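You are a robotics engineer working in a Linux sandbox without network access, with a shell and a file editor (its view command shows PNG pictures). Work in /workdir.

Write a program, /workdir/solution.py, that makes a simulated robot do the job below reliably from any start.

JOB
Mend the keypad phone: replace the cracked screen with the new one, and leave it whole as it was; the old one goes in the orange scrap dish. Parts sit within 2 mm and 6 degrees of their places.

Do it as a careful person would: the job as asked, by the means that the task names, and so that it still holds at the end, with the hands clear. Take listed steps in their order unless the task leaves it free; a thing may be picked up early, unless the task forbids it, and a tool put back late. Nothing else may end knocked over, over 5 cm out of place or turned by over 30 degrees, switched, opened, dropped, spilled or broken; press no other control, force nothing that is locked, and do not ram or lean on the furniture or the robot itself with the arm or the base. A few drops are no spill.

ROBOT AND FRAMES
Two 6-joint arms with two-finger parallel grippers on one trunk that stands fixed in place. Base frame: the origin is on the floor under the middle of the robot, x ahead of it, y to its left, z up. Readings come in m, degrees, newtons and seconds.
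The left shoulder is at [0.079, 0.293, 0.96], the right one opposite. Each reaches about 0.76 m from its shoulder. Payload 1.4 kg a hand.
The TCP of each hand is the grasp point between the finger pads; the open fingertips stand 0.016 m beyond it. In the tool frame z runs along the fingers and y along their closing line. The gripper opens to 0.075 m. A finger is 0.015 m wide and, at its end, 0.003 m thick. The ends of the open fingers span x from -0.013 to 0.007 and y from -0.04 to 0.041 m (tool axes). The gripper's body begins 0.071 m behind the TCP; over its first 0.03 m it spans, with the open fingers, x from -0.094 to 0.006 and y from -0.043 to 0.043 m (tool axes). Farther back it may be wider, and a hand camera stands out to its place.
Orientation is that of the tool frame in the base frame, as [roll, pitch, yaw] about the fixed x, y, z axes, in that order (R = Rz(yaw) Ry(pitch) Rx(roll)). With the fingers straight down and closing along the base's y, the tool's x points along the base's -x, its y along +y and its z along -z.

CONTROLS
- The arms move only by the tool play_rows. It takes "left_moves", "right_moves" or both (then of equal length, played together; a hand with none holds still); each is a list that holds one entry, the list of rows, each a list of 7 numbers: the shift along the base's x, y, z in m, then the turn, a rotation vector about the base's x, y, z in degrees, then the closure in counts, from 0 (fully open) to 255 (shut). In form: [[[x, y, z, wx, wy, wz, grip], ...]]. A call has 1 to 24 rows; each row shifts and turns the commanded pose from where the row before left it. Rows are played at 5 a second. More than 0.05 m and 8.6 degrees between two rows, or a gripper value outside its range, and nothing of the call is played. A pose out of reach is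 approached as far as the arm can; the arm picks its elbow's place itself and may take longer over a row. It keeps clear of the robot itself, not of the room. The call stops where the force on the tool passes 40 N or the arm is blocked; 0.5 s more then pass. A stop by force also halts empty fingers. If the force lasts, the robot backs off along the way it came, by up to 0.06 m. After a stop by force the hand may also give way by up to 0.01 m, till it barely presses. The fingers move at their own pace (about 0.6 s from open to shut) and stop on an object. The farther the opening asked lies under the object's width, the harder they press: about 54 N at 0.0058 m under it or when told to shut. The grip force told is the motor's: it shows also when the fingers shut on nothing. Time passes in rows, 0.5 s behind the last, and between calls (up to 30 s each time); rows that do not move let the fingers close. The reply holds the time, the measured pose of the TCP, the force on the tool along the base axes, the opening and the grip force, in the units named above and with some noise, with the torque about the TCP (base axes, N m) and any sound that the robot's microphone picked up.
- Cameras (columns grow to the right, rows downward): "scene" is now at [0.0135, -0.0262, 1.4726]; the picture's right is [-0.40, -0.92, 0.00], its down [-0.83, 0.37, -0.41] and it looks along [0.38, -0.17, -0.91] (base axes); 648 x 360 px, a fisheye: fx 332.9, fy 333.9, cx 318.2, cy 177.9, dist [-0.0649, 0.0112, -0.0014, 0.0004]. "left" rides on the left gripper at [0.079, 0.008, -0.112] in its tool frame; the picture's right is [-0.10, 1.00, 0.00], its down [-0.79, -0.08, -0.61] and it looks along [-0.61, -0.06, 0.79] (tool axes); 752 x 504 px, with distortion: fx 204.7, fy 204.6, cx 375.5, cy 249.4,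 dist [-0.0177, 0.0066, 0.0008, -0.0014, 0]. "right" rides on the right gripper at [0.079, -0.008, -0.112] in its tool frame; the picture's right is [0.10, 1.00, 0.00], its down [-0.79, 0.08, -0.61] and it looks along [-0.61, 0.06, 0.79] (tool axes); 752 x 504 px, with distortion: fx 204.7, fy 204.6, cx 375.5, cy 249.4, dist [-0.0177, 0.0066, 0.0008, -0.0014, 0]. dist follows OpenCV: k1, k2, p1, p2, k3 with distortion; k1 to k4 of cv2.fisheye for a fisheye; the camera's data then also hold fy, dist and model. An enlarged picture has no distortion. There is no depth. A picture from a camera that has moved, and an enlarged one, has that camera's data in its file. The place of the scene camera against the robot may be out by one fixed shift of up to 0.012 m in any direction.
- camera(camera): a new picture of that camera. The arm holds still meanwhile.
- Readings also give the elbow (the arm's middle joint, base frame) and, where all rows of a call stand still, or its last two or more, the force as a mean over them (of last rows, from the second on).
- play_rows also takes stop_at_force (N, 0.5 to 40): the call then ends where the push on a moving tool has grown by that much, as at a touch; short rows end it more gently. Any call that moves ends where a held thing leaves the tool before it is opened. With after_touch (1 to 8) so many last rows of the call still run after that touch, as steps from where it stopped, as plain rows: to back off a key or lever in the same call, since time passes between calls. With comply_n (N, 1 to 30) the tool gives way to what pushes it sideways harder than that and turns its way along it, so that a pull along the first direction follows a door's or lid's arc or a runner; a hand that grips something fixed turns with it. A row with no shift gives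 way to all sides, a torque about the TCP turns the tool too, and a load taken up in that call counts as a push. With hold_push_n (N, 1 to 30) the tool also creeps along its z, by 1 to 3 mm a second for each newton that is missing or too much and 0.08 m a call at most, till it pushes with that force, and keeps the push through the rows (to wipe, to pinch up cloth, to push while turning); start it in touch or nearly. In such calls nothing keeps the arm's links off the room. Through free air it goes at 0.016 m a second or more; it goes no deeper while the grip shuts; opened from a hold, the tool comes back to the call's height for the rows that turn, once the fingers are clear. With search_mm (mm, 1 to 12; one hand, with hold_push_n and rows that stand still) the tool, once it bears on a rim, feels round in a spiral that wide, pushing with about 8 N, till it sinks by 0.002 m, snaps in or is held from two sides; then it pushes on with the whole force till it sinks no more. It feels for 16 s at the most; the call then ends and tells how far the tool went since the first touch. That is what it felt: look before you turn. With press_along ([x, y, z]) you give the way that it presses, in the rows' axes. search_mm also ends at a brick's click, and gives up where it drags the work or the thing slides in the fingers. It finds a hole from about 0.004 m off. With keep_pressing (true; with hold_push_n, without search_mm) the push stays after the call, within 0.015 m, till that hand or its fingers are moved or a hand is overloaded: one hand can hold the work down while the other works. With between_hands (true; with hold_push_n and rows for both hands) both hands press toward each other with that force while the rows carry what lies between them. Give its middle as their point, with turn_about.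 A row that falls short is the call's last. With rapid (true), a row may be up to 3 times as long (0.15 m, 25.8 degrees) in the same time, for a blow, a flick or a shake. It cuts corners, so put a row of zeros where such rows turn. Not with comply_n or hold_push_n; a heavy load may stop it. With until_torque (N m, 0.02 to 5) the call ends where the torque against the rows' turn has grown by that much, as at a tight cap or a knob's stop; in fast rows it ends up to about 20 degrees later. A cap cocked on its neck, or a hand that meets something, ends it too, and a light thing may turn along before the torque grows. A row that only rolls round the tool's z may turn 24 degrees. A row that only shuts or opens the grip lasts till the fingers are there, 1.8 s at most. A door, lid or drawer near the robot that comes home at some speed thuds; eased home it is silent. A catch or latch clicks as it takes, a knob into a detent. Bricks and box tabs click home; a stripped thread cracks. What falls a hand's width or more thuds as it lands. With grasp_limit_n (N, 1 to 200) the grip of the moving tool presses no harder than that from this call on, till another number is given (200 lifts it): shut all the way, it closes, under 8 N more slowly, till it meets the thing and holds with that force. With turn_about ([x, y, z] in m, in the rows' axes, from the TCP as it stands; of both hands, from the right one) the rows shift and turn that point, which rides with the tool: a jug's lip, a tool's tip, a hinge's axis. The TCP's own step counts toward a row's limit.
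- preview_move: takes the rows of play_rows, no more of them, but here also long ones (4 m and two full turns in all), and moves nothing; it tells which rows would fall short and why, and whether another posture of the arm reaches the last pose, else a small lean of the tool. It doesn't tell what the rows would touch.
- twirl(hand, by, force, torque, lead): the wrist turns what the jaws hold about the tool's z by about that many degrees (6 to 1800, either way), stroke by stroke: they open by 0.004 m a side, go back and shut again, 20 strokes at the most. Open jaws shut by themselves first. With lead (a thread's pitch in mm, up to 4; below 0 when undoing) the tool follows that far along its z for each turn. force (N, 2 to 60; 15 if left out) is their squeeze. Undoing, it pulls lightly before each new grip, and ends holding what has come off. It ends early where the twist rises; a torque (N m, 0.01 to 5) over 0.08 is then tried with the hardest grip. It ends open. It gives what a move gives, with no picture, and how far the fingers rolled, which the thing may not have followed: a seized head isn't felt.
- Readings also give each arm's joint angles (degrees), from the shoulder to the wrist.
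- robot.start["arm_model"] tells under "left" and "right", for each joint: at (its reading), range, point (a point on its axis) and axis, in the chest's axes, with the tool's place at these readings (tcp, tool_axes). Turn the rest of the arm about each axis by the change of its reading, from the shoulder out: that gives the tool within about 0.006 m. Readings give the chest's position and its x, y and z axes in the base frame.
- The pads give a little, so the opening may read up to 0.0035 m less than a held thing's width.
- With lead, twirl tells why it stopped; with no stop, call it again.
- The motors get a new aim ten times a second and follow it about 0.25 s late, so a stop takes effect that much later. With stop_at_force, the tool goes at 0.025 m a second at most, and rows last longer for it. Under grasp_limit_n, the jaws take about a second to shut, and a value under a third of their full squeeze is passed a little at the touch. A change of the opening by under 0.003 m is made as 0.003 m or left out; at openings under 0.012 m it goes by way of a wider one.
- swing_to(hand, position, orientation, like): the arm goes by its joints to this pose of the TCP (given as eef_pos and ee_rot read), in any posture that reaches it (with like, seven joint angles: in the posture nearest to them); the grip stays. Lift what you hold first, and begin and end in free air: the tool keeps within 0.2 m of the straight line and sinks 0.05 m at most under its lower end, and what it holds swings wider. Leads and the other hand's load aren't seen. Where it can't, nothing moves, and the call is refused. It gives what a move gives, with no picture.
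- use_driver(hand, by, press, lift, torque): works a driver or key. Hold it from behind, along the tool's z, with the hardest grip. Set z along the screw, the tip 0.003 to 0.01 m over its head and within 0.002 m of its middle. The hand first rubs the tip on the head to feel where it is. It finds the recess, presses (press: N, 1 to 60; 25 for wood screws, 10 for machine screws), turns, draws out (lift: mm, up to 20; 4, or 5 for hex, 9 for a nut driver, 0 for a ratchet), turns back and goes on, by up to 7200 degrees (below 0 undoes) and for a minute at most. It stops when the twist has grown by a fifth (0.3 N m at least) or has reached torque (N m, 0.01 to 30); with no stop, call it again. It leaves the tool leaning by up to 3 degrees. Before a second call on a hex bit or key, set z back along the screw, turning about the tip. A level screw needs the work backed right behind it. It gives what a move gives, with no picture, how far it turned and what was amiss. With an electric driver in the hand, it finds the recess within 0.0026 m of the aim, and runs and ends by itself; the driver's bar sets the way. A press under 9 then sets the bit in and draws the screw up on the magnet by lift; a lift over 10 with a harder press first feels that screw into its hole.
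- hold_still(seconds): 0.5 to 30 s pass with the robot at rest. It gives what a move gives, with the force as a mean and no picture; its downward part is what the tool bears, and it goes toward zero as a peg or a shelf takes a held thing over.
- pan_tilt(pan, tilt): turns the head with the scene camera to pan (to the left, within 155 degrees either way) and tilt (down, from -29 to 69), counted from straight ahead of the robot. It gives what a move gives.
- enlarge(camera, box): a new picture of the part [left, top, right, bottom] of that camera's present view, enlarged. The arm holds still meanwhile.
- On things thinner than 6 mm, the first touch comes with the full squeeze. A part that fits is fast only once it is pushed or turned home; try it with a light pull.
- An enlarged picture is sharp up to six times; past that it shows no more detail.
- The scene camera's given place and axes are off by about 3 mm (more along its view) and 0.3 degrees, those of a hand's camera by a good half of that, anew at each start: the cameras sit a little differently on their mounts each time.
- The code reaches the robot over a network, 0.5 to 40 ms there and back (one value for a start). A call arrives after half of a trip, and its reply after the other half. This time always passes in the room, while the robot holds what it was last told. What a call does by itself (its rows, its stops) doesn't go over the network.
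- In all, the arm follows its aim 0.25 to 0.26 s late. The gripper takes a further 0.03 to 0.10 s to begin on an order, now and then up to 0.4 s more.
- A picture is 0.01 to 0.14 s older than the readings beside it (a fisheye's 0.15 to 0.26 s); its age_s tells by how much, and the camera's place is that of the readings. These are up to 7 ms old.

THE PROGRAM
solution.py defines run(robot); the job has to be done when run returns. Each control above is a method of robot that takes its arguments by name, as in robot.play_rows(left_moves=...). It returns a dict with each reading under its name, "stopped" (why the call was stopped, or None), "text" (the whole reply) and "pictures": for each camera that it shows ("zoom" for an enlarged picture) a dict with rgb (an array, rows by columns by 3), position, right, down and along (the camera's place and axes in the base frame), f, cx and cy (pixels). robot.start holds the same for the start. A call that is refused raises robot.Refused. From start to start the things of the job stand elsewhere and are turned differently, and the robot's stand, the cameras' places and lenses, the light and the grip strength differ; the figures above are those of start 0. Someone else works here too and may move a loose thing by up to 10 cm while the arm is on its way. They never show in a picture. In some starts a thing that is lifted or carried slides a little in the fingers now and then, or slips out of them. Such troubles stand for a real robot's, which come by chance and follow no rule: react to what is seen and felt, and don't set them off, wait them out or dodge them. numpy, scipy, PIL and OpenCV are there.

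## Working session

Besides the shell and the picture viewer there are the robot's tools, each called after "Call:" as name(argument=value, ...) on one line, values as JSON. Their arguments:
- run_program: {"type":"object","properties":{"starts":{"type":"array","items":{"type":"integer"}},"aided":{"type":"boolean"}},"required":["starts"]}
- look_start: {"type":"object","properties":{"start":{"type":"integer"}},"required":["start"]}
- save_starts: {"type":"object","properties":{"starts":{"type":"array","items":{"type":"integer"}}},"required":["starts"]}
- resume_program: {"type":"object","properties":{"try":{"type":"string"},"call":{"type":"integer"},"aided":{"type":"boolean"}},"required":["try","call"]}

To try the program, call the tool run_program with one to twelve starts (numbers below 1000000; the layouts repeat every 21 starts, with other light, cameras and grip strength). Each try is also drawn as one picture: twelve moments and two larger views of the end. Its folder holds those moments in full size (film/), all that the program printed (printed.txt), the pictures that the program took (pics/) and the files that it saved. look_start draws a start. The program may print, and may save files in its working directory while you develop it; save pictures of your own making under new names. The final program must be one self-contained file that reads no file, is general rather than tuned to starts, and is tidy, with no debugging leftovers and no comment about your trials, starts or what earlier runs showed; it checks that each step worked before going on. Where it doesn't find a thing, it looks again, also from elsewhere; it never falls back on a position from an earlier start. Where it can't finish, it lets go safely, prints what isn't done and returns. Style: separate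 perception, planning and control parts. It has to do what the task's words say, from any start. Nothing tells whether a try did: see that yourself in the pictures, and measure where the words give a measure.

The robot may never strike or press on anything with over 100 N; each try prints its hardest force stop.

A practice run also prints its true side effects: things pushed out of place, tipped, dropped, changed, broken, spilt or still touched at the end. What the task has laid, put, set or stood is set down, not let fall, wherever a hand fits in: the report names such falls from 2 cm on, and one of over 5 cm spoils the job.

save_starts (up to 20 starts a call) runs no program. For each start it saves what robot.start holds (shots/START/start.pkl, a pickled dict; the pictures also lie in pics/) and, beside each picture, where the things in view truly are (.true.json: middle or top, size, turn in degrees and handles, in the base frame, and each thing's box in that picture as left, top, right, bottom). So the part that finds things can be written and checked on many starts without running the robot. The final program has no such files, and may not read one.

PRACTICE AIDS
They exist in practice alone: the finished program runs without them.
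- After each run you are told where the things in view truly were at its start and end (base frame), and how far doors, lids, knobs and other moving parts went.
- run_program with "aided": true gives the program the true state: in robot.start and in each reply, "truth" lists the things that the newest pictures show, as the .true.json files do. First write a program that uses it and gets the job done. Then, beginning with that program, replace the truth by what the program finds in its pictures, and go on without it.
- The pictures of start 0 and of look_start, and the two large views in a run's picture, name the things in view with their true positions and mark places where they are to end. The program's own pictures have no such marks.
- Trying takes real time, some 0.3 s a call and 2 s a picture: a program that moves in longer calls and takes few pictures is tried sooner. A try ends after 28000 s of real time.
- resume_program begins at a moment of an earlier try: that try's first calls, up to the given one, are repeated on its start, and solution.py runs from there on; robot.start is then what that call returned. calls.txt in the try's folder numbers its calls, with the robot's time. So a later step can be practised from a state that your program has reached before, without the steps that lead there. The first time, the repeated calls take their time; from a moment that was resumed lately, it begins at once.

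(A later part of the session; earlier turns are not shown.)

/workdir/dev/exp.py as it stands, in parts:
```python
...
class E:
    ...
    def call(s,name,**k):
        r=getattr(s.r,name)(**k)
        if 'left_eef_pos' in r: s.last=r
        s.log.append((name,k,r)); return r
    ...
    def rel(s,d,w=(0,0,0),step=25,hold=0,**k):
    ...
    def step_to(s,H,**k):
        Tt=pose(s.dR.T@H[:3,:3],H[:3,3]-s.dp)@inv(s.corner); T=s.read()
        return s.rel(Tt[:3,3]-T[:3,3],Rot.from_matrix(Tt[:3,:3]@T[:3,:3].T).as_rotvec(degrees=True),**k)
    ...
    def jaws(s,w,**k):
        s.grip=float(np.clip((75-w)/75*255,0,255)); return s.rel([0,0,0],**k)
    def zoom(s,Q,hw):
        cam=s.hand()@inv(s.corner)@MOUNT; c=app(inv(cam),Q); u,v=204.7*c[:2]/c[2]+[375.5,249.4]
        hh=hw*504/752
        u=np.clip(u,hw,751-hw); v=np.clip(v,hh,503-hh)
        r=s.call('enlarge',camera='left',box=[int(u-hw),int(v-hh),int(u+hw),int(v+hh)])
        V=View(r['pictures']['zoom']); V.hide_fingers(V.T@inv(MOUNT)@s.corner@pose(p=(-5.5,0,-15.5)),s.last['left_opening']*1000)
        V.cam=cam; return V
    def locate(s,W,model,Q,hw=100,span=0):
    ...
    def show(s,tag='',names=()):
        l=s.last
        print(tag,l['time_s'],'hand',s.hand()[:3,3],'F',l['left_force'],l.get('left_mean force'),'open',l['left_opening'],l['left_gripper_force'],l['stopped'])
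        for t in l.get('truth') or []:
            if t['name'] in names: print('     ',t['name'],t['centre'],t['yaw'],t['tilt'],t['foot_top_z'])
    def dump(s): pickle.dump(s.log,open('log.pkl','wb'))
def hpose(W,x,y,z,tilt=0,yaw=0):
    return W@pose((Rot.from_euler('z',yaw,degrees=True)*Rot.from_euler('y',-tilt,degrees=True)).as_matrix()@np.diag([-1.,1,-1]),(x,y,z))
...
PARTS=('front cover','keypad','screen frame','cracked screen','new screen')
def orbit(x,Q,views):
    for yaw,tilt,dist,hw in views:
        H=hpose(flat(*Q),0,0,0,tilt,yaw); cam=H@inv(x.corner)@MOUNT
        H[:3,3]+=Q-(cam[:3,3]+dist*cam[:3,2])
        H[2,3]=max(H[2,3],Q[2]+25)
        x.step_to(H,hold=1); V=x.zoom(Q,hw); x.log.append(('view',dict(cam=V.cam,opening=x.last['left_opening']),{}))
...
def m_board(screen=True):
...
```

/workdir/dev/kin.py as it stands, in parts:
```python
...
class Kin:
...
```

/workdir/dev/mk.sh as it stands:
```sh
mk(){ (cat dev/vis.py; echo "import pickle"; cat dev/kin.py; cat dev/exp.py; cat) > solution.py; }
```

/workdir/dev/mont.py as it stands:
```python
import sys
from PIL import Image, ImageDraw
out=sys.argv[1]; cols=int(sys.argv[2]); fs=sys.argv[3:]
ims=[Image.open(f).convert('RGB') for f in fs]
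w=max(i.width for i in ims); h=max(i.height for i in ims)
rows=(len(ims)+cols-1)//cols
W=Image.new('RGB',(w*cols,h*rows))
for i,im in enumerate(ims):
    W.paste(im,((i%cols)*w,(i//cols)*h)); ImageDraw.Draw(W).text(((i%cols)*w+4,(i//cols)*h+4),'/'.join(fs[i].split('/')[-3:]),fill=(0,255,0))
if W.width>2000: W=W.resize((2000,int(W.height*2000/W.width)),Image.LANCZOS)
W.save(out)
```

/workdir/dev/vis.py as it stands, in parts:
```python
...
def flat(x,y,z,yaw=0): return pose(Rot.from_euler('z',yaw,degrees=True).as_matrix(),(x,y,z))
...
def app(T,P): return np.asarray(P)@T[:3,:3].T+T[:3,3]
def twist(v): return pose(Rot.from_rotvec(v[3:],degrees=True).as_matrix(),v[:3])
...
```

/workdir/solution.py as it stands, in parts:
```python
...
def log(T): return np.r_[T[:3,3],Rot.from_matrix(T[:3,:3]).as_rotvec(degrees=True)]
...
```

Call:
resume_program(try="012_start2", call=152, aided=true)

```text
start 2: the program ran to its end; ended at 155 s after 58 calls; force stops 0; side effects: none; picture: runs/014_start2/film.png
truly, at the start (base frame, m): new screen middle [0.446, 0.132, 0.766], turned -86.0 degrees; keypad middle [0.388, 0.0, 0.786], turned -90.0 degrees; front cover middle [0.415, 0.0, 0.784], turned -90.0 degrees; cracked screen middle [0.442, 0.0, 0.783], turned -90.0 degrees; orange scrap dish top [0.334, -0.184, 0.754], turned -124.0 degrees; screen rest middle [0.386, 0.162, 0.757], turned -86.0 degrees; scrap dish middle [0.334, -0.184, 0.76], turned -124.0 degrees; kitchen scale tare button middle [0.534, 0.065, 0.769], slid to -0.0 (shut 0.0, open 0.002); kitchen scale middle [0.62, 0.12, 0.759], turned -90.0 degrees
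truly, at the end (base frame, m): new screen middle [0.446, 0.132, 0.766], turned -86.0 degrees; keypad middle [0.388, 0.192, 0.769], turned -86.0 degrees; screen frame middle [0.415, 0.194, 0.766], turned -86.0 degrees; front cover middle [0.402, -0.073, 0.754], turned -90.0 degrees; cracked screen middle [0.442, 0.0, 0.783], turned -90.0 degrees; orange scrap dish top [0.334, -0.184, 0.754], turned -124.0 degrees; kitchen scale tare button middle [0.534, 0.065, 0.769], slid to -0.0 (shut 0.0, open 0.002); screen rest middle [0.386, 0.162, 0.757], turned -86.0 degrees; kitchen scale middle [0.62, 0.12, 0.759], turned -90.0 degrees; scrap dish middle [0.334, -0.184, 0.76], turned -124.0 degrees; glue cap middle [0.704, -0.175, 0.763], turned -122.0 degrees; scrap parts tub middle [0.81, 0.025, 0.77], turned -90.0 degrees; good parts tub middle [0.81, 0.15, 0.77], turned -90.0 degrees; glue tube middle [0.753, -0.198, 0.763], turned -123.0 degrees; precision screwdriver middle [0.641, -0.317, 0.758], turned -57.0 degrees; silicone work mat middle [0.678, -0.302, 0.751], turned -90.0 degrees
truly, parts that move: kitchen scale tare button slides from 0 (shut) to 2 (open) mm: -0 at the start, -0 to -0 on the way, -0 at the end
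780.99] F [3.4, -2.8, 1.9] None open 0.0386 18.0 None
  locate q 0.96 n 298 hand [26.29  0.23 31.01] dp [-0.67 12.6  -3.98] dR [0.69 2.93 3.85]
 133.4 hand [441.29   0.23 781.01] F [3.7, -2.7, 2.0] None open 0.0386 17.0 None
  locate q 0.97 n 298 hand [26.28  0.22 31.03] dp [-0.9  12.53 -4.26] dR [0.79 3.03 3.86]
 134.3 hand [441.28   0.22 781.03] F [5.5, -4.3, 2.0] None open 0.0386 17.5 None
grip 135.1 hand [441.16   0.35 780.73] F [3.5, -1.8, 2.5] [2.16, -2.33, 2.26] open 0.0386 16.9 None
      new screen [0.446, 0.132, 0.766] -86.0 0 [0.764, 0.768]
      keypad [0.388, 0.192, 0.769] -86.0 0 [0.765, 0.773]
      screen frame [0.415, 0.194, 0.766] -86.0 0 [0.763, 0.769]
      front cover [0.402, -0.073, 0.754] -90.0 0 [0.75, 0.758]
      cracked screen [0.442, 0.0, 0.783] -90.0 0 [0.781, 0.785]
  locate q 0.96 n 298 hand [26.29  0.23 31.  ] dp [-0.77 12.4  -3.98] dR [0.69 2.91 3.85]
up 135.9 hand [441.29   0.33 781.  ] F [0.4, -0.3, 2.2] None open 0.0386 16.9 None
up 136.7 hand [441.39   0.2  781.5 ] F [-2.3, 2.5, 0.1] None open 0.0386 17.4 None
up 137.4 hand [440.89  -0.07 781.1 ] F [-3.6, 3.3, 0.5] None open 0.0386 17.4 None
up 138.1 hand [440.94  -0.14 781.11] F [-3.5, 3.1, 0.9] None open 0.0386 17.3 None
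up 138.8 hand [441.13   0.16 781.41] F [-1.9, 2.1, -1.9] None open 0.0386 17.0 None
up 139.6 hand [440.94   0.16 781.51] F [-3.9, 3.0, -1.2] None open 0.0386 17.2 None
up 140.5 hand [441.84   1.66 781.41] F [-10.8, 7.4, -1.2] None open 0.0386 17.8 None
up 141.2 hand [441.45   0.76 782.01] F [0.5, 1.0, -3.2] None open 0.0386 16.8 None
up 142.0 hand [441.62   1.76 782.21] F [0.0, 2.6, -1.5] None open 0.0386 17.4 None
up 142.7 hand [441.72   2.06 782.21] F [0.0, -0.9, -3.7] None open 0.0386 17.0 None
up 143.4 hand [440.66   1.23 782.12] F [-1.2, 1.3, -4.6] None open 0.0386 17.5 None
up 144.2 hand [440.64   1.43 782.22] F [-3.3, 2.7, -5.4] None open 0.0386 17.3 None
STOP stopped in row 2 (left hand): the held thing left the tool; the commanded pose is now the measured one
up 145.6 hand [444.33  -4.8  817.3 ] F [-9.0, 8.4, -0.6] None open 0.0255 0.0 stopped in row 2 (left hand): the held thing left the tool; the commanded pose is now the measured one
      new screen [0.446, 0.132, 0.766] -86.0 0 [0.764, 0.768]
      keypad [0.388, 0.192, 0.769] -86.0 0 [0.765, 0.773]
      screen frame [0.415, 0.194, 0.766] -86.0 0 [0.763, 0.769]
      front cover [0.402, -0.073, 0.754] -90.0 0 [0.75, 0.758]
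      cracked screen [0.442, 0.0, 0.783] -90.0 0 [0.781, 0.785]
```

```bash
cd /workdir; grep -v "^      " runs/014_start2/printed.txt | head -32 | cut -c1-150; cd runs/014_start2; ls fit*; python ../../dev/mont.py /tmp/m.png 2 fit03.png fit05.png fit07.png fit10.png
```

```text
  locate q 0.85 n 382 hand [15.78 -4.3  72.56] dp [-2.09 11.06 -4.8 ] dR [0.52 2.95 3.6 ]
  locate q 0.84 n 348 hand [27.7   1.25 45.66] dp [-1.23 11.97 -4.12] dR [0.69 2.87 3.7 ]
  locate q 0.96 n 297 hand [27.53  0.65 34.63] dp [-1.5  11.37 -3.96] dR [0.68 2.83 3.71]
 125.8 hand [442.53   0.65 784.63] F [-7.1, 4.6, -0.2] None open 0.0441 0.0 None
  locate q 0.96 n 294 hand [27.35  0.76 34.48] dp [-0.68 12.88 -4.11] dR [0.75 2.84 3.91]
 126.6 hand [442.35   0.76 784.48] F [2.6, -0.6, -0.1] None open 0.0441 0.0 None
  locate q 0.97 n 299 hand [26.31  0.22 31.  ] dp [-0.59 12.6  -4.09] dR [0.76 2.88 3.87]
 128.4 hand [441.31   0.22 781.  ] F [1.1, -0.8, -1.1] None open 0.0386 16.9 None
  locate q 0.96 n 299 hand [26.3   0.21 31.02] dp [-0.53 12.99 -4.57] dR [0.76 2.99 3.97]
 129.3 hand [441.3    0.21 781.02] F [7.2, -5.1, 0.4] None open 0.0386 17.7 None
  locate q 0.97 n 299 hand [26.3   0.22 31.01] dp [-0.83 12.4  -4.07] dR [0.74 2.98 3.88]
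 130.1 hand [441.3    0.22 781.01] F [0.5, -0.7, 0.5] None open 0.0386 17.0 None
  locate q 0.96 n 299 hand [26.3   0.23 31.05] dp [-1.23 12.1  -4.44] dR [0.73 3.   3.86]
 131.0 hand [441.3    0.23 781.05] F [4.0, -3.2, 0.5] None open 0.0386 17.0 None
  locate q 0.97 n 297 hand [26.31  0.21 31.02] dp [-0.92 12.39 -4.07] dR [0.76 2.97 3.87]
 131.8 hand [441.31   0.21 781.02] F [2.9, -1.5, 1.6] None open 0.0386 17.3 None
  locate q 0.97 n 298 hand [26.3   0.22 30.99] dp [-0.75 12.62 -4.3 ] dR [0.82 2.92 3.87]
 132.6 hand [441.3    0.22 780.99] F [3.4, -2.8, 1.9] None open 0.0386 18.0 None
  locate q 0.96 n 298 hand [26.29  0.23 31.01] dp [-0.67 12.6  -3.98] dR [0.69 2.93 3.85]
 133.4 hand [441.29   0.23 781.01] F [3.7, -2.7, 2.0] None open 0.0386 17.0 None
  locate q 0.97 n 298 hand [26.28  0.22 31.03] dp [-0.9  12.53 -4.26] dR [0.79 3.03 3.86]
 134.3 hand [441.28   0.22 781.03] F [5.5, -4.3, 2.0] None open 0.0386 17.5 None
grip 135.1 hand [441.16   0.35 780.73] F [3.5, -1.8, 2.5] [2.16, -2.33, 2.26] open 0.0386 16.9 None
  locate q 0.96 n 298 hand [26.29  0.23 31.  ] dp [-0.77 12.4  -3.98] dR [0.69 2.91 3.85]
up 135.9 hand [441.29   0.33 781.  ] F [0.4, -0.3, 2.2] None open 0.0386 16.9 None
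up 136.7 hand [441.39   0.2  781.5 ] F [-2.3, 2.5, 0.1] None open 0.0386 17.4 None
up 137.4 hand [440.89  -0.07 781.1 ] F [-3.6, 3.3, 0.5] None open 0.0386 17.4 None
up 138.1 hand [440.94  -0.14 781.11] F [-3.5, 3.1, 0.9] None open 0.0386 17.3 None
up 138.8 hand [441.13   0.16 781.41] F [-1.9, 2.1, -1.9] None open 0.0386 17.0 None
up 139.6 hand [440.94   0.16 781.51] F [-3.9, 3.0, -1.2] None open 0.0386 17.2 None
up 140.5 hand [441.84   1.66 781.41] F [-10.8, 7.4, -1.2] None open 0.0386 17.8 None
up 141.2 hand [441.45   0.76 782.01] F [0.5, 1.0, -3.2] None open 0.0386 16.8 None
fit01.png
fit02.png
fit03.png
fit04.png
fit05.png
fit06.png
fit07.png
fit08.png
fit09.png
fit10.png
fit11.png
fit12.png
fit13.png
```

View /tmp/m.png

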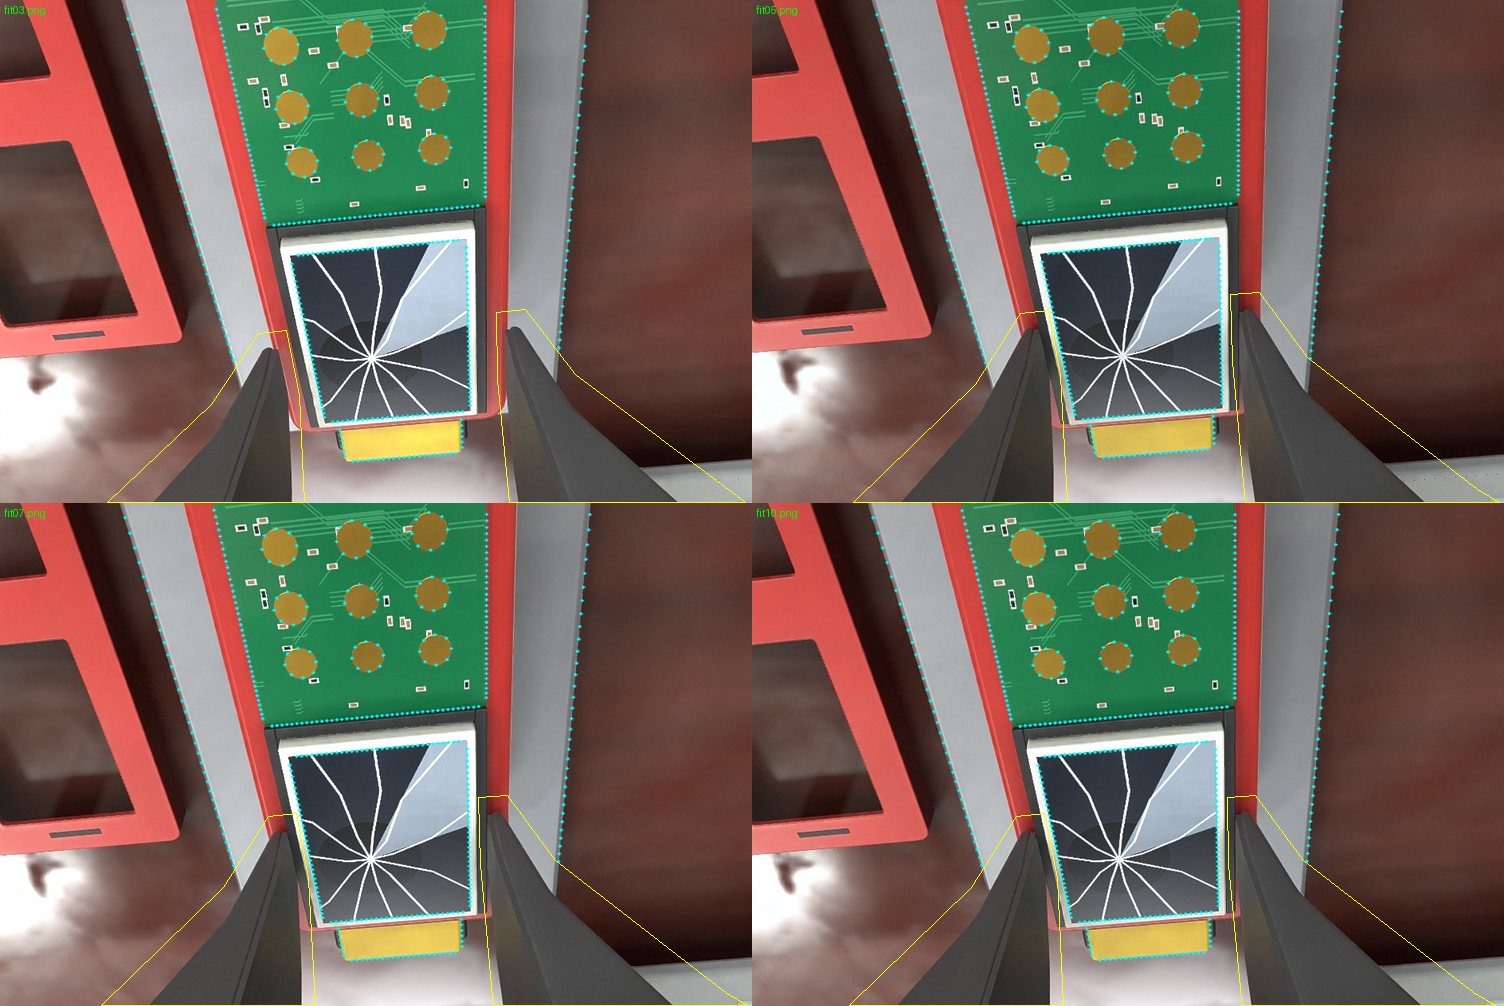

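```bash
cd /workdir; python - <<'EOF'
import pickle,numpy as np
np.set_printoptions(precision=2,suppress=True,linewidth=200)
L=pickle.load(open('runs/014_start2/log.pkl','rb'))
for n,k,r in L[:26]:
    if n=='play_rows':
        rows=np.array(k['left_moves'][0]); print(len(rows),rows[:,:3].sum(0)*1000,rows[:,3:6].sum(0),round(rows[-1,6]),'t',r['time_s'],np.array(r['left_eef_pos'])*1000,r['left_joint angles'],r['left_force'],r['left_torque'],r['left_opening'])
print([r['text'] for n,k,r in L if n=='play_rows'][8])
EOF
ls runs/009_start2 runs/010_start2 runs/008_start2; tail -32 runs/010_start2/solution.py; cat dev/t6.py
```

```text
1 [0. 0. 0.] [0. 0. 0.] 105 t 119.4 [433.7 -14.9 841.2] [39.4, 51.4, 0.0, 61.2, 55.8, 96.6, 34.8] [1.0, -1.6, -0.5] [0.05, -0.01, -0.02] 0.0441
2 [ 10.88   2.93 -24.78] [0.89 2.19 0.43] 105 t 120.3 [444.9 -10.7 819.9] [38.1, 56.5, 0.0, 56.6, 57.0, 96.0, 34.2] [-10.6, 8.6, -1.4] [-0.02, -0.11, 0.05] 0.0441
1 [-0.37 -0.97 -2.78] [0. 0. 0.] 105 t 121.0 [445.2 -11.7 819.7] [38.2, 56.8, 0.0, 56.3, 57.1, 96.1, 34.2] [-0.6, 0.5, 0.8] [0.02, 0.01, -0.01] 0.0441
1 [-0.64 -0.17 -2.62] [0. 0. 0.] 105 t 121.8 [444.3 -11.6 816.4] [38.2, 57.0, 0.0, 56.6, 56.7, 96.1, 34.2] [0.2, -0.2, 0.8] [0.06, 0.0, 0.01] 0.0441
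2 [-0.55 -1.23 -9.66] [-0.07  0.51 -0.23] 105 t 122.8 [443.3 -11.7 805.3] [38.2, 58.3, 0.0, 56.5, 56.1, 95.9, 34.2] [-2.6, 1.9, 1.5] [0.06, 0.03, 0.0] 0.0441
1 [ 0.38 -0.98  1.15] [0. 0. 0.] 105 t 123.5 [444.5 -12.9 805.1] [38.3, 58.7, 0.0, 55.9, 56.3, 95.9, 34.2] [-8.6, 6.4, -1.0] [-0.07, -0.07, -0.01] 0.0441
1 [-0.58 -0.02  1.31] [0. 0. 0.] 105 t 124.2 [444.2 -13.3 806. ] [38.3, 58.6, 0.0, 55.9, 56.4, 95.9, 34.3] [-1.5, 1.6, -1.0] [0.0, -0.04, -0.01] 0.0441
1 [-0.37  0.31  0.59] [0. 0. 0.] 105 t 125.0 [443.7 -13.2 805.8] [38.4, 58.6, 0.0, 55.9, 56.4, 95.9, 34.3] [2.6, -2.1, 0.8] [-0.01, -0.03, 0.02] 0.0441
1 [0.06 0.22 0.75] [0. 0. 0.] 105 t 125.8 [444.6 -11.7 805.2] [38.1, 58.7, 0.0, 55.9, 56.4, 95.9, 34.3] [-7.1, 4.6, -0.2] [-0.01, -0.12, 0.04] 0.0441
1 [ 0.  0. -1.] [0. 0. 0.] 105 t 126.6 [443.6 -13.1 805.2] [38.3, 58.6, 0.0, 56.0, 56.4, 95.9, 34.3] [2.6, -0.6, -0.1] [0.04, 0.01, -0.05] 0.0441
1 [0. 0. 0.] [0. 0. 0.] 129 t 127.7 [442.5 -13.5 802. ] [38.4, 58.6, 0.0, 56.8, 55.6, 95.7, 34.3] [4.0, -2.9, 1.0] [0.14, 0.15, -0.01] 0.0386
1 [ 0.  0. -1.] [0. 0. 0.] 129 t 128.4 [442.5 -13.3 801.7] [38.4, 58.6, 0.0, 56.8, 55.6, 95.7, 34.3] [1.1, -0.8, -1.1] [0.09, 0.07, 0.01] 0.0386
1 [ 0.  0. -1.] [0. 0. 0.] 129 t 129.3 [442.4 -13.7 802.2] [38.4, 58.6, 0.0, 56.8, 55.5, 95.7, 34.3] [7.2, -5.1, 0.4] [0.12, 0.09, 0.06] 0.0386
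1 [ 0.  0. -1.] [0. 0. 0.] 129 t 130.1 [442.7 -13.1 801.7] [38.4, 58.6, 0.0, 56.8, 55.6, 95.7, 34.3] [0.5, -0.7, 0.5] [0.0, 0.08, 0.05] 0.0386
time_s: 125.8
left_eef_pos: [0.4446, -0.0117, 0.8052]
left_ee_rot: [-179.8, 10.7, 176.6]
left_force: [-7.1, 4.6, -0.2]
left_torque: [-0.01, -0.12, 0.04]
left_opening: 0.0441
left_gripper_force: 0.0
left_joint angles: [38.1, 58.7, 0.0, 55.9, 56.4, 95.9, 34.3]
left_elbow: [0.253, 0.1479, 1.0971]
right_eef_pos: [0.2538, -0.2793, 1.0299]
right_ee_rot: [-179.9, 0.0, -179.9]
right_force: [0.3, -0.2, -0.6]
right_torque: [0.03, 0.0, 0.03]
right_opening: 0.075
right_gripper_force: 0.1
right_joint angles: [5.0, -6.3, 0.0, 99.1, 87.2, 90.1, 5.0]
right_elbow: [0.051, -0.3009, 1.222]
left joints allow a turn about the tool's z of: [160.0, -80.0]
chest position: [0.0002, -0.0, 0.9601]
chest axes: [[1.0, 0.0, 0.0], [0.0, 1.0, 0.0], [0.0, 0.0, 1.0]]
head pan, tilt: [-10.3, 59.6]
runs/008_start2:
calls.txt
film
film.png
fit01.png
fit02.png
fit03.png
fit04.png
fit05.png
fit06.png
fit07.png
fit08.png
log.pkl
pics
printed.txt
solution.py

runs/009_start2:
calls.txt
film
film.png
fit01.png
fit02.png
fit03.png
fit04.png
fit05.png
fit06.png
fit07.png
fit08.png
fit09.png
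fit10.png
fit11.png
fit12.png
fit13.png
fit14.png
fit15.png
fit16.png
fit17.png
fit18.png
fit19.png
fit20.png
fit21.png
fit22.png
fit23.png
fit24.png
fit25.png
fit26.png
fit27.png
fit28.png
fit29.png
fit30.png
fit31.png
fit32.png
fit33.png
fit34.png
fit35.png
fit36.png
fit37.png
fit38.png
fit39.png
fit40.png
fit41.png
fit42.png
fit43.png
fit44.png
fit45.png
fit46.png
fit47.png
fit48.png
fit49.png
fit50.png
fit51.png
fit52.png
fit53.png
fit54.png
fit55.png
fit56.png
fit57.png
fit58.png
fit59.png
fit60.png
fit61.png
id.pkl
pics
printed.txt
solution.py

runs/010_start2:
calls.txt
film
film.png
log.pkl
pics
printed.txt
solution.py
        H[:3,3]+=Q-(cam[:3,3]+dist*cam[:3,2])
        H[2,3]=max(H[2,3],Q[2]+25)
        x.step_to(H,hold=1); V=x.zoom(Q,hw); x.log.append(('view',dict(cam=V.cam,opening=x.last['left_opening']),{}))
def scene_zoom(x,Q,hw=35):
    r=x.call('camera',camera='scene')
    p=r['pictures']['scene']; c=app(inv(View(p).T),Q); th=np.arctan(np.hypot(*c[:2])/c[2]); u,v=c[:2]/np.hypot(*c[:2])*th*(1-.065*th*th)*333+[318,178]
    return x.call('enlarge',camera='scene',box=[int(u-hw),int(v-hw),int(u+hw),int(v+hw)])
def brief(x,names=PARTS):
    r=x.call('camera',camera='scene'); x.show('truth',names)
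def run(robot):
    x=E(robot); W=flat(415,0,750); K=Kin(robot.start,'left')
    x.dp=np.array([0.2,12.8,-3.6]); x.dR=twist([0,0,0,1.2,3.7,4.0])[:3,:3]
    robot.play_rows(right_moves=[[[0,-0.03,0,0,0,0,0]]*6])
    x.step_to(hpose(W,0,0,70,12),hold=3)
    def series(tag,f,n=16):
        P=[x.read()[:3,3]]; F=[]
        for i in range(n):
            x.call('play_rows',left_moves=[[[v/1000 for v in r[:3]]+list(r[3:])+[0]*(7-len(r)) for r in f(i)]]); P.append(x.read()[:3,3]); F.append(x.last['left_force'])
        P=np.array(P); print(tag,'step sd',np.diff(P,axis=0).std(0),'pos sd',P.std(0),'F sd',np.std(F,0),'net',P[-1]-P[0]); print(np.round(P-P[0],1).T)
    series('zero',lambda i:[[0,0,0]])
    for a in (0.01,0.05,0.2,0.5):
        series(f'+-{a}',lambda i:[[0,0,a*(-1)**i]])
    series('5x0.05',lambda i:[[0,0,.05*(-1)**i]]*5)
    series('0.5 then zeros',lambda i:[[0,0,.5*(-1)**i]]+[[0,0,0]]*4)
    series('rot 0.05',lambda i:[[0,0,0,0,0,0.05*(-1)**i]])
    series('grip',lambda i:[[0,0,0,0,0,0,60*(i%2)]])
    series('down .3',lambda i:[[0,0,-.3]],30)
    series('y .3',lambda i:[[0,.3,0]],30)
    series('x .3',lambda i:[[.3,0,0]],30)
    series('there and back 10',lambda i:[[0,0,5],[0,0,5],[0,0,-5],[0,0,-5]])
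    series('there and back 10 slow',lambda i:[[0,0,5],[0,0,5],[0,0,-5],[0,0,-3],[0,0,-1],[0,0,-.5],[0,0,-.25],[0,0,-.15],[0,0,-.07],[0,0,-.03]])
    x.dump()
import sys; sys.path.insert(0,'/workdir/dev')
from vis import *; from kin import *
D=pickle.load(open('runs/009_start2/id.pkl','rb')); st=pickle.load(open('shots/2/start.pkl','rb')); K=Kin(st,'left')
qc=np.array([d['qc'] for d in D]); q=np.array([d['q'] for d in D]); qc0=np.array([d['qc0'] for d in D]); q0=np.array([d['q0'] for d in D])
lag=qc-q; print('q',q.mean(0),'lag mean',lag.mean(0),'sd',lag.std(0)); print(np.corrcoef(lag.T))
def reg(name,X,Y):
    X=np.c_[X,np.ones(len(X))]; B=np.linalg.lstsq(X,Y,rcond=None)[0]; print(name,'res',(Y-X@B).std(0)); print(B.T); return Y-X@B
r=reg('dcmd, prevlag',np.c_[qc-qc0,qc0-q0],lag)
r=reg('dcmd, prevlag,qc',np.c_[qc-qc0,qc0-q0,qc-qc.mean(0)],lag); print(np.corrcoef(r.T))
J=K.fk(q.mean(0))[2]*np.pi/180; J[:3]*=1000; J[3:]*=180/np.pi; print(J)
print('cart lag sd',(lag@J.T).std(0),'res',(r@J.T).std(0))
for i in range(30): print(D[i]['n'],'dc',qc[i]-qc0[i],'lag',lag[i],'cart',(J@lag[i]),D[i]['F'])
```

```bash
cd /workdir; sed -n 150,175p runs/014_start2/calls.txt; sed -n 1,3p runs/014_start2/calls.txt
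source dev/mk.sh; mk <<'EOF'
def run(robot):
    x=E(robot); x.grip=(75-44)/75*255
    def p(tag):
        r=x.last; print(tag,r['time_s'],np.array(r['left_eef_pos'])*1000,r['left_joint angles'],r['left_force'],r.get('left_mean force'),r['left_torque'],r['left_opening'])
    p('start')
    for i in range(3): x.rel([0,0,0]); p('zero')
    for w in (50,44,50,44,60,44,70,44): x.jaws(w); p('jaws %d'%w)
    x.jaws(37); p('37')
EOF
```

```text
150 116.8 s play_rows
151 116.8 s enlarge
152 116.8 s camera
153 116.9 s enlarge
154 119.4 s play_rows
155 120.3 s play_rows
156 121.0 s play_rows
157 121.8 s play_rows
158 121.8 s enlarge
159 122.8 s play_rows
160 123.5 s play_rows
161 124.2 s play_rows
162 125.0 s play_rows
163 125.8 s play_rows
164 125.8 s enlarge
165 126.6 s play_rows
166 126.7 s enlarge
167 127.7 s play_rows
168 128.4 s play_rows
169 128.4 s enlarge
170 129.3 s play_rows
171 129.3 s enlarge
172 130.1 s play_rows
173 130.2 s enlarge
174 131.0 s play_rows
175 131.0 s enlarge
1 1.8 s play_rows
2 4.5 s play_rows
3 4.5 s enlarge
```

Call:
resume_program(try="014_start2", call=166)

```text
start 2: the program ran to its end; ended at 140 s after 12 calls; force stops 0; side effects: none; picture: runs/015_start2/film.png
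truly, at the start (base frame, m): new screen middle [0.446, 0.132, 0.766], turned -86.0 degrees; keypad middle [0.388, 0.0, 0.786], turned -90.0 degrees; front cover middle [0.415, 0.0, 0.784], turned -90.0 degrees; cracked screen middle [0.442, 0.0, 0.783], turned -90.0 degrees; orange scrap dish top [0.334, -0.184, 0.754], turned -124.0 degrees; screen rest middle [0.386, 0.162, 0.757], turned -86.0 degrees; scrap dish middle [0.334, -0.184, 0.76], turned -124.0 degrees; kitchen scale tare button middle [0.534, 0.065, 0.769], slid to -0.0 (shut 0.0, open 0.002); kitchen scale middle [0.62, 0.12, 0.759], turned -90.0 degrees
truly, at the end (base frame, m): new screen middle [0.446, 0.132, 0.766], turned -86.0 degrees; keypad middle [0.388, 0.192, 0.769], turned -86.0 degrees; screen frame middle [0.415, 0.194, 0.766], turned -86.0 degrees; front cover middle [0.402, -0.073, 0.754], turned -90.0 degrees; cracked screen middle [0.442, 0.0, 0.783], turned -90.0 degrees; orange scrap dish top [0.334, -0.184, 0.754], turned -124.0 degrees; screen rest middle [0.386, 0.162, 0.757], turned -86.0 degrees; kitchen scale middle [0.62, 0.12, 0.759], turned -90.0 degrees; scrap dish middle [0.334, -0.184, 0.76], turned -124.0 degrees; glue cap middle [0.704, -0.175, 0.763], turned -122.0 degrees; glue tube middle [0.753, -0.198, 0.763], turned -123.0 degrees; scrap parts tub middle [0.81, 0.025, 0.77], turned -90.0 degrees; precision screwdriver middle [0.641, -0.317, 0.758], turned -57.0 degrees; silicone work mat middle [0.678, -0.302, 0.751], turned -90.0 degrees; good parts tub middle [0.81, 0.15, 0.77], turned -90.0 degrees; tweezers middle [0.635, -0.381, 0.757], turned 22.0 degrees
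truly, parts that move: kitchen scale tare button slides from 0 (shut) to 2 (open) mm: -0 at the start, -0 to -0 on the way, -0 at the end
start 126.7 [443.6 -13.2 805.3] [38.3, 58.6, 0.0, 56.0, 56.4, 95.9, 34.3] [0.8, -1.7, -0.6] None [0.03, -0.03, -0.03] 0.0441
zero 127.4 [443.5 -13.1 805.2] [38.3, 58.6, 0.0, 56.0, 56.4, 95.9, 34.3] [0.8, -1.1, -0.4] [1.12, -0.9, 0.18] [0.06, -0.02, -0.04] 0.0441
zero 128.1 [443.5 -13.1 805.2] [38.3, 58.6, 0.0, 56.0, 56.4, 95.9, 34.3] [0.7, -0.2, 0.6] [0.65, -0.71, 0.31] [0.02, 0.0, -0.01] 0.0441
zero 128.9 [443.5 -13.1 805.2] [38.3, 58.6, 0.0, 56.0, 56.4, 95.9, 34.3] [0.8, -0.8, 0.8] [0.83, -0.4, 0.25] [0.02, -0.03, 0.02] 0.0441
jaws 50 129.8 [442.1 -12.1 801.6] [38.3, 58.6, 0.0, 56.8, 55.8, 95.8, 34.3] [2.2, -1.5, 0.6] [3.57, -2.63, -0.16] [0.02, -0.02, 0.0] 0.05
jaws 44 131.2 [441.7 -12.6 803.2] [38.3, 58.6, 0.0, 56.5, 56.2, 95.6, 34.3] [-1.6, 1.1, -0.6] [-1.56, 1.25, -0.48] [0.0, -0.01, 0.02] 0.0429
jaws 50 132.2 [442.3 -13.4 803.7] [38.4, 58.7, 0.0, 56.3, 56.2, 95.6, 34.3] [1.9, -1.6, -0.7] [-0.58, 0.47, -0.51] [-0.03, 0.03, -0.01] 0.05
jaws 44 132.9 [442.2 -13.2 803.4] [38.4, 58.7, 0.0, 56.3, 56.2, 95.6, 34.3] [0.7, -0.2, -0.8] [-1.2, 1.05, 0.14] [-0.01, 0.01, -0.01] 0.046
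jaws 60 133.8 [442.4 -12.9 803.5] [38.3, 58.7, 0.0, 56.3, 56.2, 95.6, 34.3] [-1.1, 0.6, 0.7] [-2.03, 1.76, -0.39] [-0.01, -0.05, -0.01] 0.06
jaws 44 135.2 [442.5 -13.5 804.4] [38.3, 58.6, 0.0, 56.1, 56.3, 95.5, 34.1] [-1.7, 1.5, -0.6] [-2.94, 2.64, -0.34] [-0.05, 0.02, 0.0] 0.0441
jaws 70 136.1 [442.5 -13.5 804.5] [38.3, 58.6, 0.0, 56.1, 56.3, 95.5, 34.1] [-0.2, 0.6, 0.5] [1.71, -0.88, -0.32] [0.01, 0.01, -0.04] 0.0701
jaws 44 138.4 [442.  -13.2 803.9] [38.3, 58.6, 0.0, 56.3, 56.3, 95.5, 34.2] [-0.9, -0.1, -0.3] [0.91, -0.47, -0.14] [-0.01, 0.02, -0.02] 0.0431
37 139.9 [442.1 -13.1 803.9] [38.3, 58.6, 0.0, 56.3, 56.3, 95.5, 34.2] [-0.7, 0.0, -0.3] [0.14, -0.12, -0.12] [-0.01, -0.03, -0.02] 0.0361
```

```bash
cd /workdir; source dev/mk.sh; mk <<'EOF'
def run(robot):
    x=E(robot); W=flat(415,0,750); x.grip=(75-37)/75*255
    x.dp=np.array([-.7,12.6,-4.1]); x.dR=twist([0,0,0,.7,2.9,3.9])[:3,:3]
    m=m_board(); Q=(10,0,33)
    x.locate(W,m,Q,100)
    for i in range(4):
        x.rel([0,0,-2]); x.locate(W,m,Q,100); x.show()
    r=x.jaws(0,grasp_limit_n=20); x.show('grip',PARTS); x.locate(W,m,Q,100)
    for i in range(8):
        r=x.rel([0,0,3]); x.show('up')
    x.zoom(app(W,(27,0,45)),70)
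    x.rel([0,0,30]); x.zoom(app(W,(27,0,45)),110); x.show('up',PARTS)
    orbit(x,np.array([440,0,783.]),[(0,-5,215,80),(-45,0,215,80),(-90,0,215,85),(-90,-10,215,60),(-130,0,215,80)])
    x.dump()
EOF
```

```text
(no output)
```

Call:
resume_program(try="015_start2", call=178, aided=true)

```text
start 2: the program ran to its end; ended at 160 s after 32 calls; force stops 0; side effects: keypad cracked is still touched; picture: runs/016_start2/film.png
truly, at the start (base frame, m): new screen middle [0.446, 0.132, 0.766], turned -86.0 degrees; keypad middle [0.388, 0.0, 0.786], turned -90.0 degrees; front cover middle [0.415, 0.0, 0.784], turned -90.0 degrees; cracked screen middle [0.442, 0.0, 0.783], turned -90.0 degrees; orange scrap dish top [0.334, -0.184, 0.754], turned -124.0 degrees; screen rest middle [0.386, 0.162, 0.757], turned -86.0 degrees; scrap dish middle [0.334, -0.184, 0.76], turned -124.0 degrees; kitchen scale tare button middle [0.534, 0.065, 0.769], slid to -0.0 (shut 0.0, open 0.002); kitchen scale middle [0.62, 0.12, 0.759], turned -90.0 degrees
truly, at the end (base frame, m): new screen middle [0.446, 0.132, 0.766], turned -86.0 degrees; keypad middle [0.388, 0.192, 0.769], turned -86.0 degrees; screen frame middle [0.415, 0.194, 0.766], turned -86.0 degrees; front cover middle [0.402, -0.073, 0.754], turned -90.0 degrees; cracked screen middle [0.476, 0.044, 0.818], turned 140.0 degrees; orange scrap dish top [0.334, -0.184, 0.754], turned -124.0 degrees; kitchen scale tare button middle [0.534, 0.065, 0.769], slid to -0.0 (shut 0.0, open 0.002); screen rest middle [0.386, 0.162, 0.757], turned -86.0 degrees; kitchen scale middle [0.62, 0.12, 0.759], turned -90.0 degrees; scrap dish middle [0.334, -0.184, 0.76], turned -124.0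 degrees; glue cap middle [0.704, -0.175, 0.763], turned -122.0 degrees; scrap parts tub middle [0.81, 0.025, 0.77], turned -90.0 degrees; good parts tub middle [0.81, 0.15, 0.77], turned -90.0 degrees; glue tube middle [0.753, -0.198, 0.763], turned -123.0 degrees; precision screwdriver middle [0.641, -0.317, 0.758], turned -57.0 degrees; silicone work mat middle [0.678, -0.302, 0.751], turned -90.0 degrees
truly, parts that move: kitchen scale tare button slides from 0 (shut) to 2 (open) mm: -0 at the start, -0 to -0 on the way, -0 at the end
  locate q 0.97 n 295 hand [25.57  0.32 33.29] dp [-0.88 12.39 -4.1 ] dR [0.75 2.97 3.86]
  locate q 0.96 n 299 hand [25.85  0.1  33.53] dp [-0.8  12.37 -3.66] dR [0.68 2.92 3.87]
 140.8 hand [440.85   0.1  783.53] F [-6.4, 5.7, -0.7] None open 0.0361 0.1 None
  locate q 0.97 n 301 hand [26.23 -0.22 33.08] dp [-0.82 12.18 -3.81] dR [0.79 2.88 3.87]
 141.6 hand [441.23  -0.22 783.08] F [-3.5, 1.9, 1.1] None open 0.0361 0.1 None
  locate q 0.97 n 300 hand [26.23 -0.22 33.06] dp [-0.84 12.58 -4.13] dR [0.77 2.95 3.88]
 142.5 hand [441.23  -0.22 783.06] F [4.2, -2.9, 2.6] None open 0.0359 0.1 None
  locate q 0.96 n 298 hand [26.24 -0.22 33.05] dp [-0.13 13.38 -3.54] dR [0.75 2.95 3.97]
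 143.3 hand [441.24  -0.22 783.05] F [1.1, -0.2, 3.0] None open 0.0361 0.1 None
grip 144.3 hand [442.41   1.48 782.95] F [-5.8, 5.3, 1.2] [-2.45, 2.53, 2.37] open 0.0331 15.6 None
      new screen [0.446, 0.132, 0.766] -86.0 0 [0.764, 0.768]
      keypad [0.388, 0.192, 0.769] -86.0 0 [0.765, 0.773]
      screen frame [0.415, 0.194, 0.766] -86.0 0 [0.763, 0.769]
      front cover [0.402, -0.073, 0.754] -90.0 0 [0.75, 0.758]
      cracked screen [0.442, 0.0, 0.783] -90.0 0 [0.781, 0.785]
  locate q 0.92 n 282 hand [26.29 -0.09 33.05] dp [-1.25 11.81 -3.44] dR [0.77 2.93 3.72]
up 145.3 hand [441.49   0.44 783.15] F [-9.0, 7.2, 0.2] None open 0.0331 16.2 None
up 146.0 hand [441.82   0.41 784.15] F [5.9, -4.4, -1.8] None open 0.0331 16.2 None
up 146.8 hand [440.9   -0.46 783.95] F [-0.9, 0.6, -0.4] None open 0.0331 16.1 None
up 147.5 hand [440.7   -1.46 787.35] F [6.9, -5.6, -1.5] None open 0.0331 16.3 None
up 148.2 hand [440.14  -0.03 788.25] F [-1.9, 1.6, -0.5] None open 0.0331 16.1 None
up 149.0 hand [440.77  -0.96 791.95] F [1.3, -1.0, -0.6] None open 0.0331 16.7 None
up 149.7 hand [440.84   0.27 793.75] F [1.7, -1.7, -2.0] None open 0.0331 16.7 None
up 150.4 hand [441.14  -0.53 796.45] F [-1.7, 0.6, -1.6] None open 0.0331 15.6 None
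up 151.4 hand [441.92  -2.1  825.36] F [-3.0, 2.9, -1.0] None open 0.0331 16.4 None
      new screen [0.446, 0.132, 0.766] -86.0 0 [0.764, 0.768]
      keypad [0.388, 0.192, 0.769] -86.0 0 [0.765, 0.773]
      screen frame [0.415, 0.194, 0.766] -86.0 0 [0.763, 0.769]
      front cover [0.402, -0.073, 0.754] -90.0 0 [0.75, 0.758]
      cracked screen [0.443, -0.001, 0.825] -90.0 1 [0.822, 0.827]
```

```bash
cd /workdir/runs/016_start2; P=$(ls pics/*zoom.png | tail -6); python ../../dev/mont.py /tmp/m.png 2 $P
```

```text
(no output)
```

View /tmp/m.png

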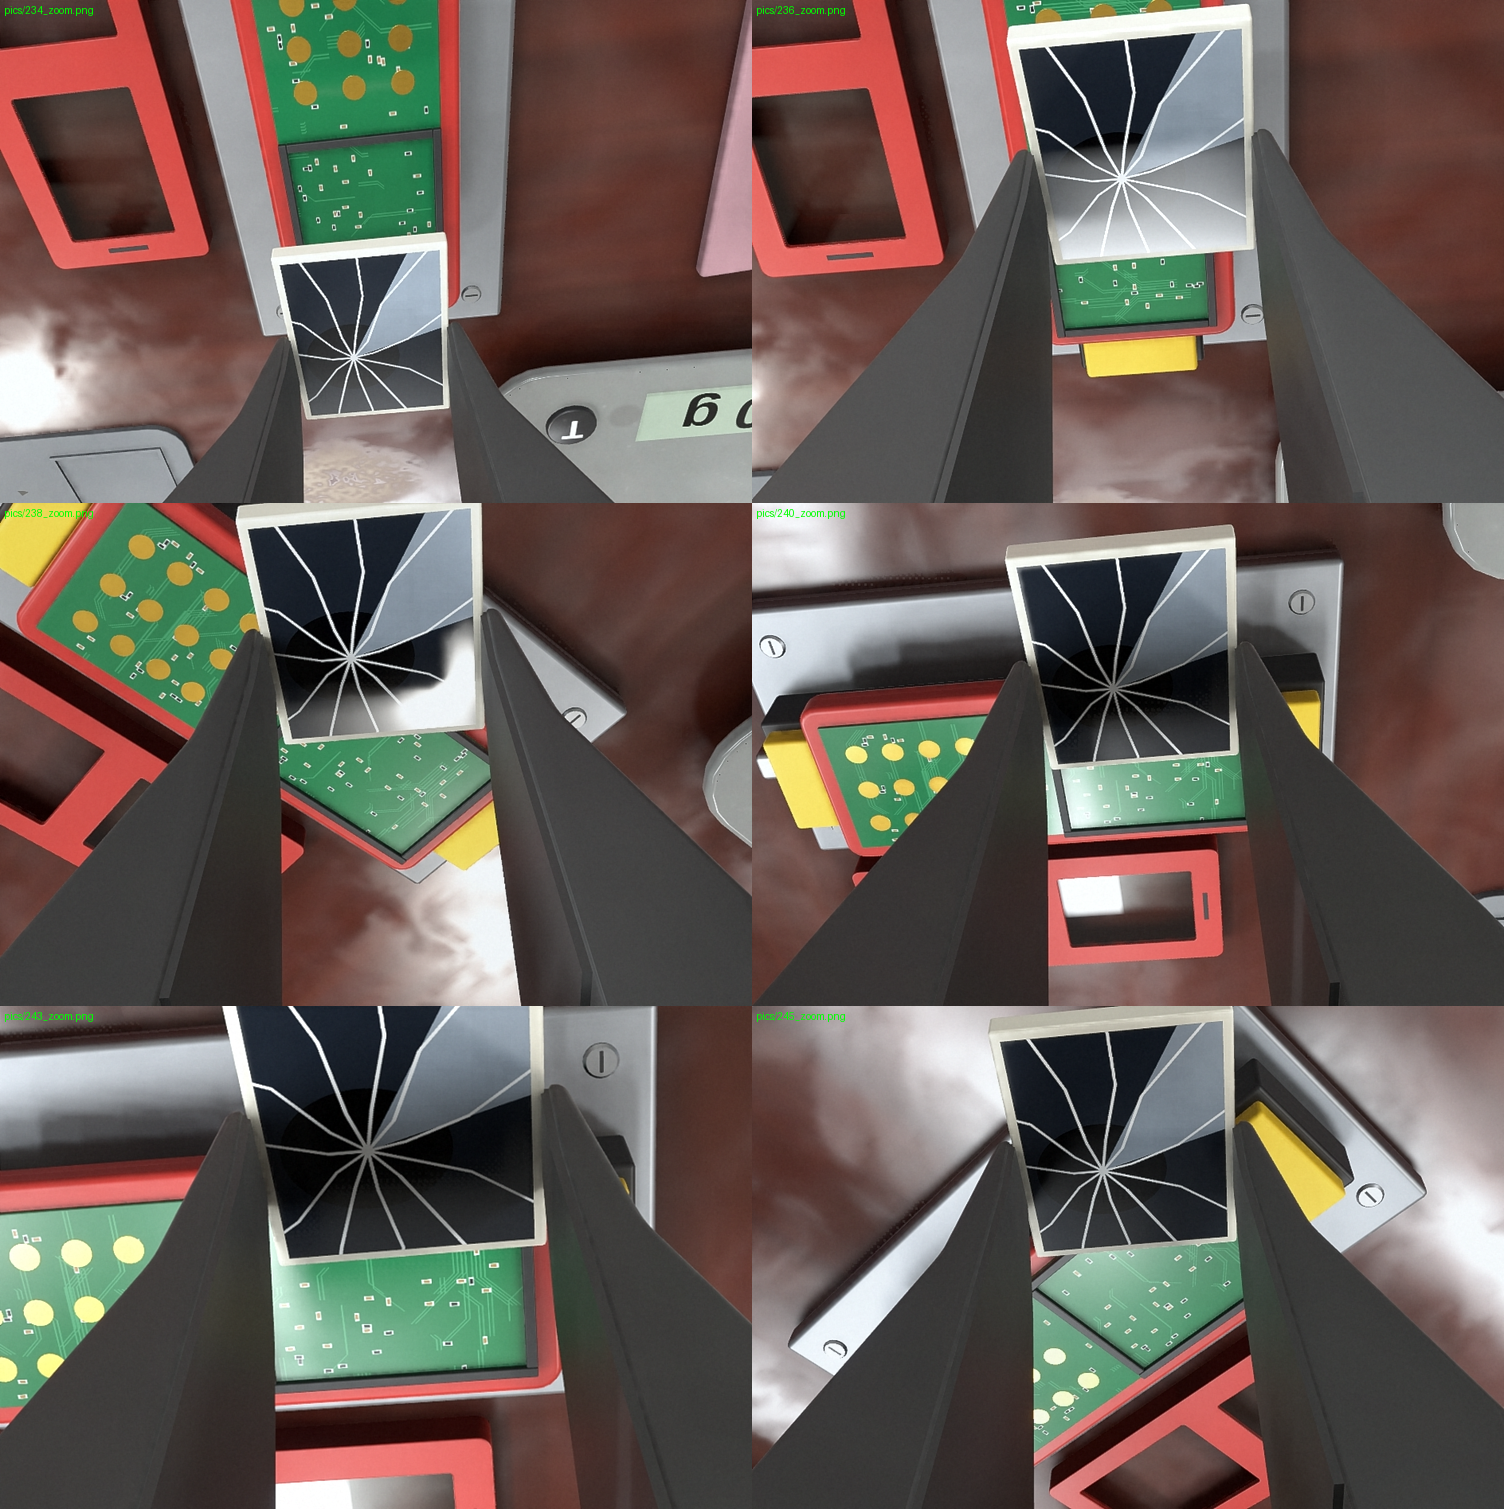

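```bash
cd /workdir; source dev/mk.sh; mk <<'EOF'
def run(robot):
    x=E(robot); W=flat(415,0,750); K=Kin(robot.start,'left')
    x.dp=np.array([0.2,12.8,-3.6]); x.dR=twist([0,0,0,1.2,3.7,4.0])[:3,:3]
    robot.play_rows(right_moves=[[[0,-0.03,0,0,0,0,0]]*6])
    x.step_to(hpose(W,20,0,70,15),hold=3)
    for s in (0.5,1,2,4):
        F=[x.call('hold_still',seconds=s) for i in range(6)]
        print(s,np.std([f['left_mean force'] if 'left_mean force' in f else f['left_force'] for f in F],0),np.std([f['left_torque'] for f in F],0))
    print(F[-1]['text'])
    rng=np.random.default_rng(0); c=np.zeros(6); D=[]
    for i in range(150):
        if i<40: n=np.r_[0,0,.1*(i%2),0,0,0]
        else: n=c*.7+rng.normal(size=6)*[1,1,1.5,.25,.25,.25]
        d=n-c; c=n
        r=x.call('play_rows',left_moves=[[[*map(float,d[:3]/1000),*map(float,d[3:]),0]]+[[0]*7]*12])
        D.append(dict(c=c,**{k[5:]:r[k] for k in r if k.startswith('left_')}))
    pickle.dump(D,open('id.pkl','wb'))
EOF
```

```text
(no output)
```

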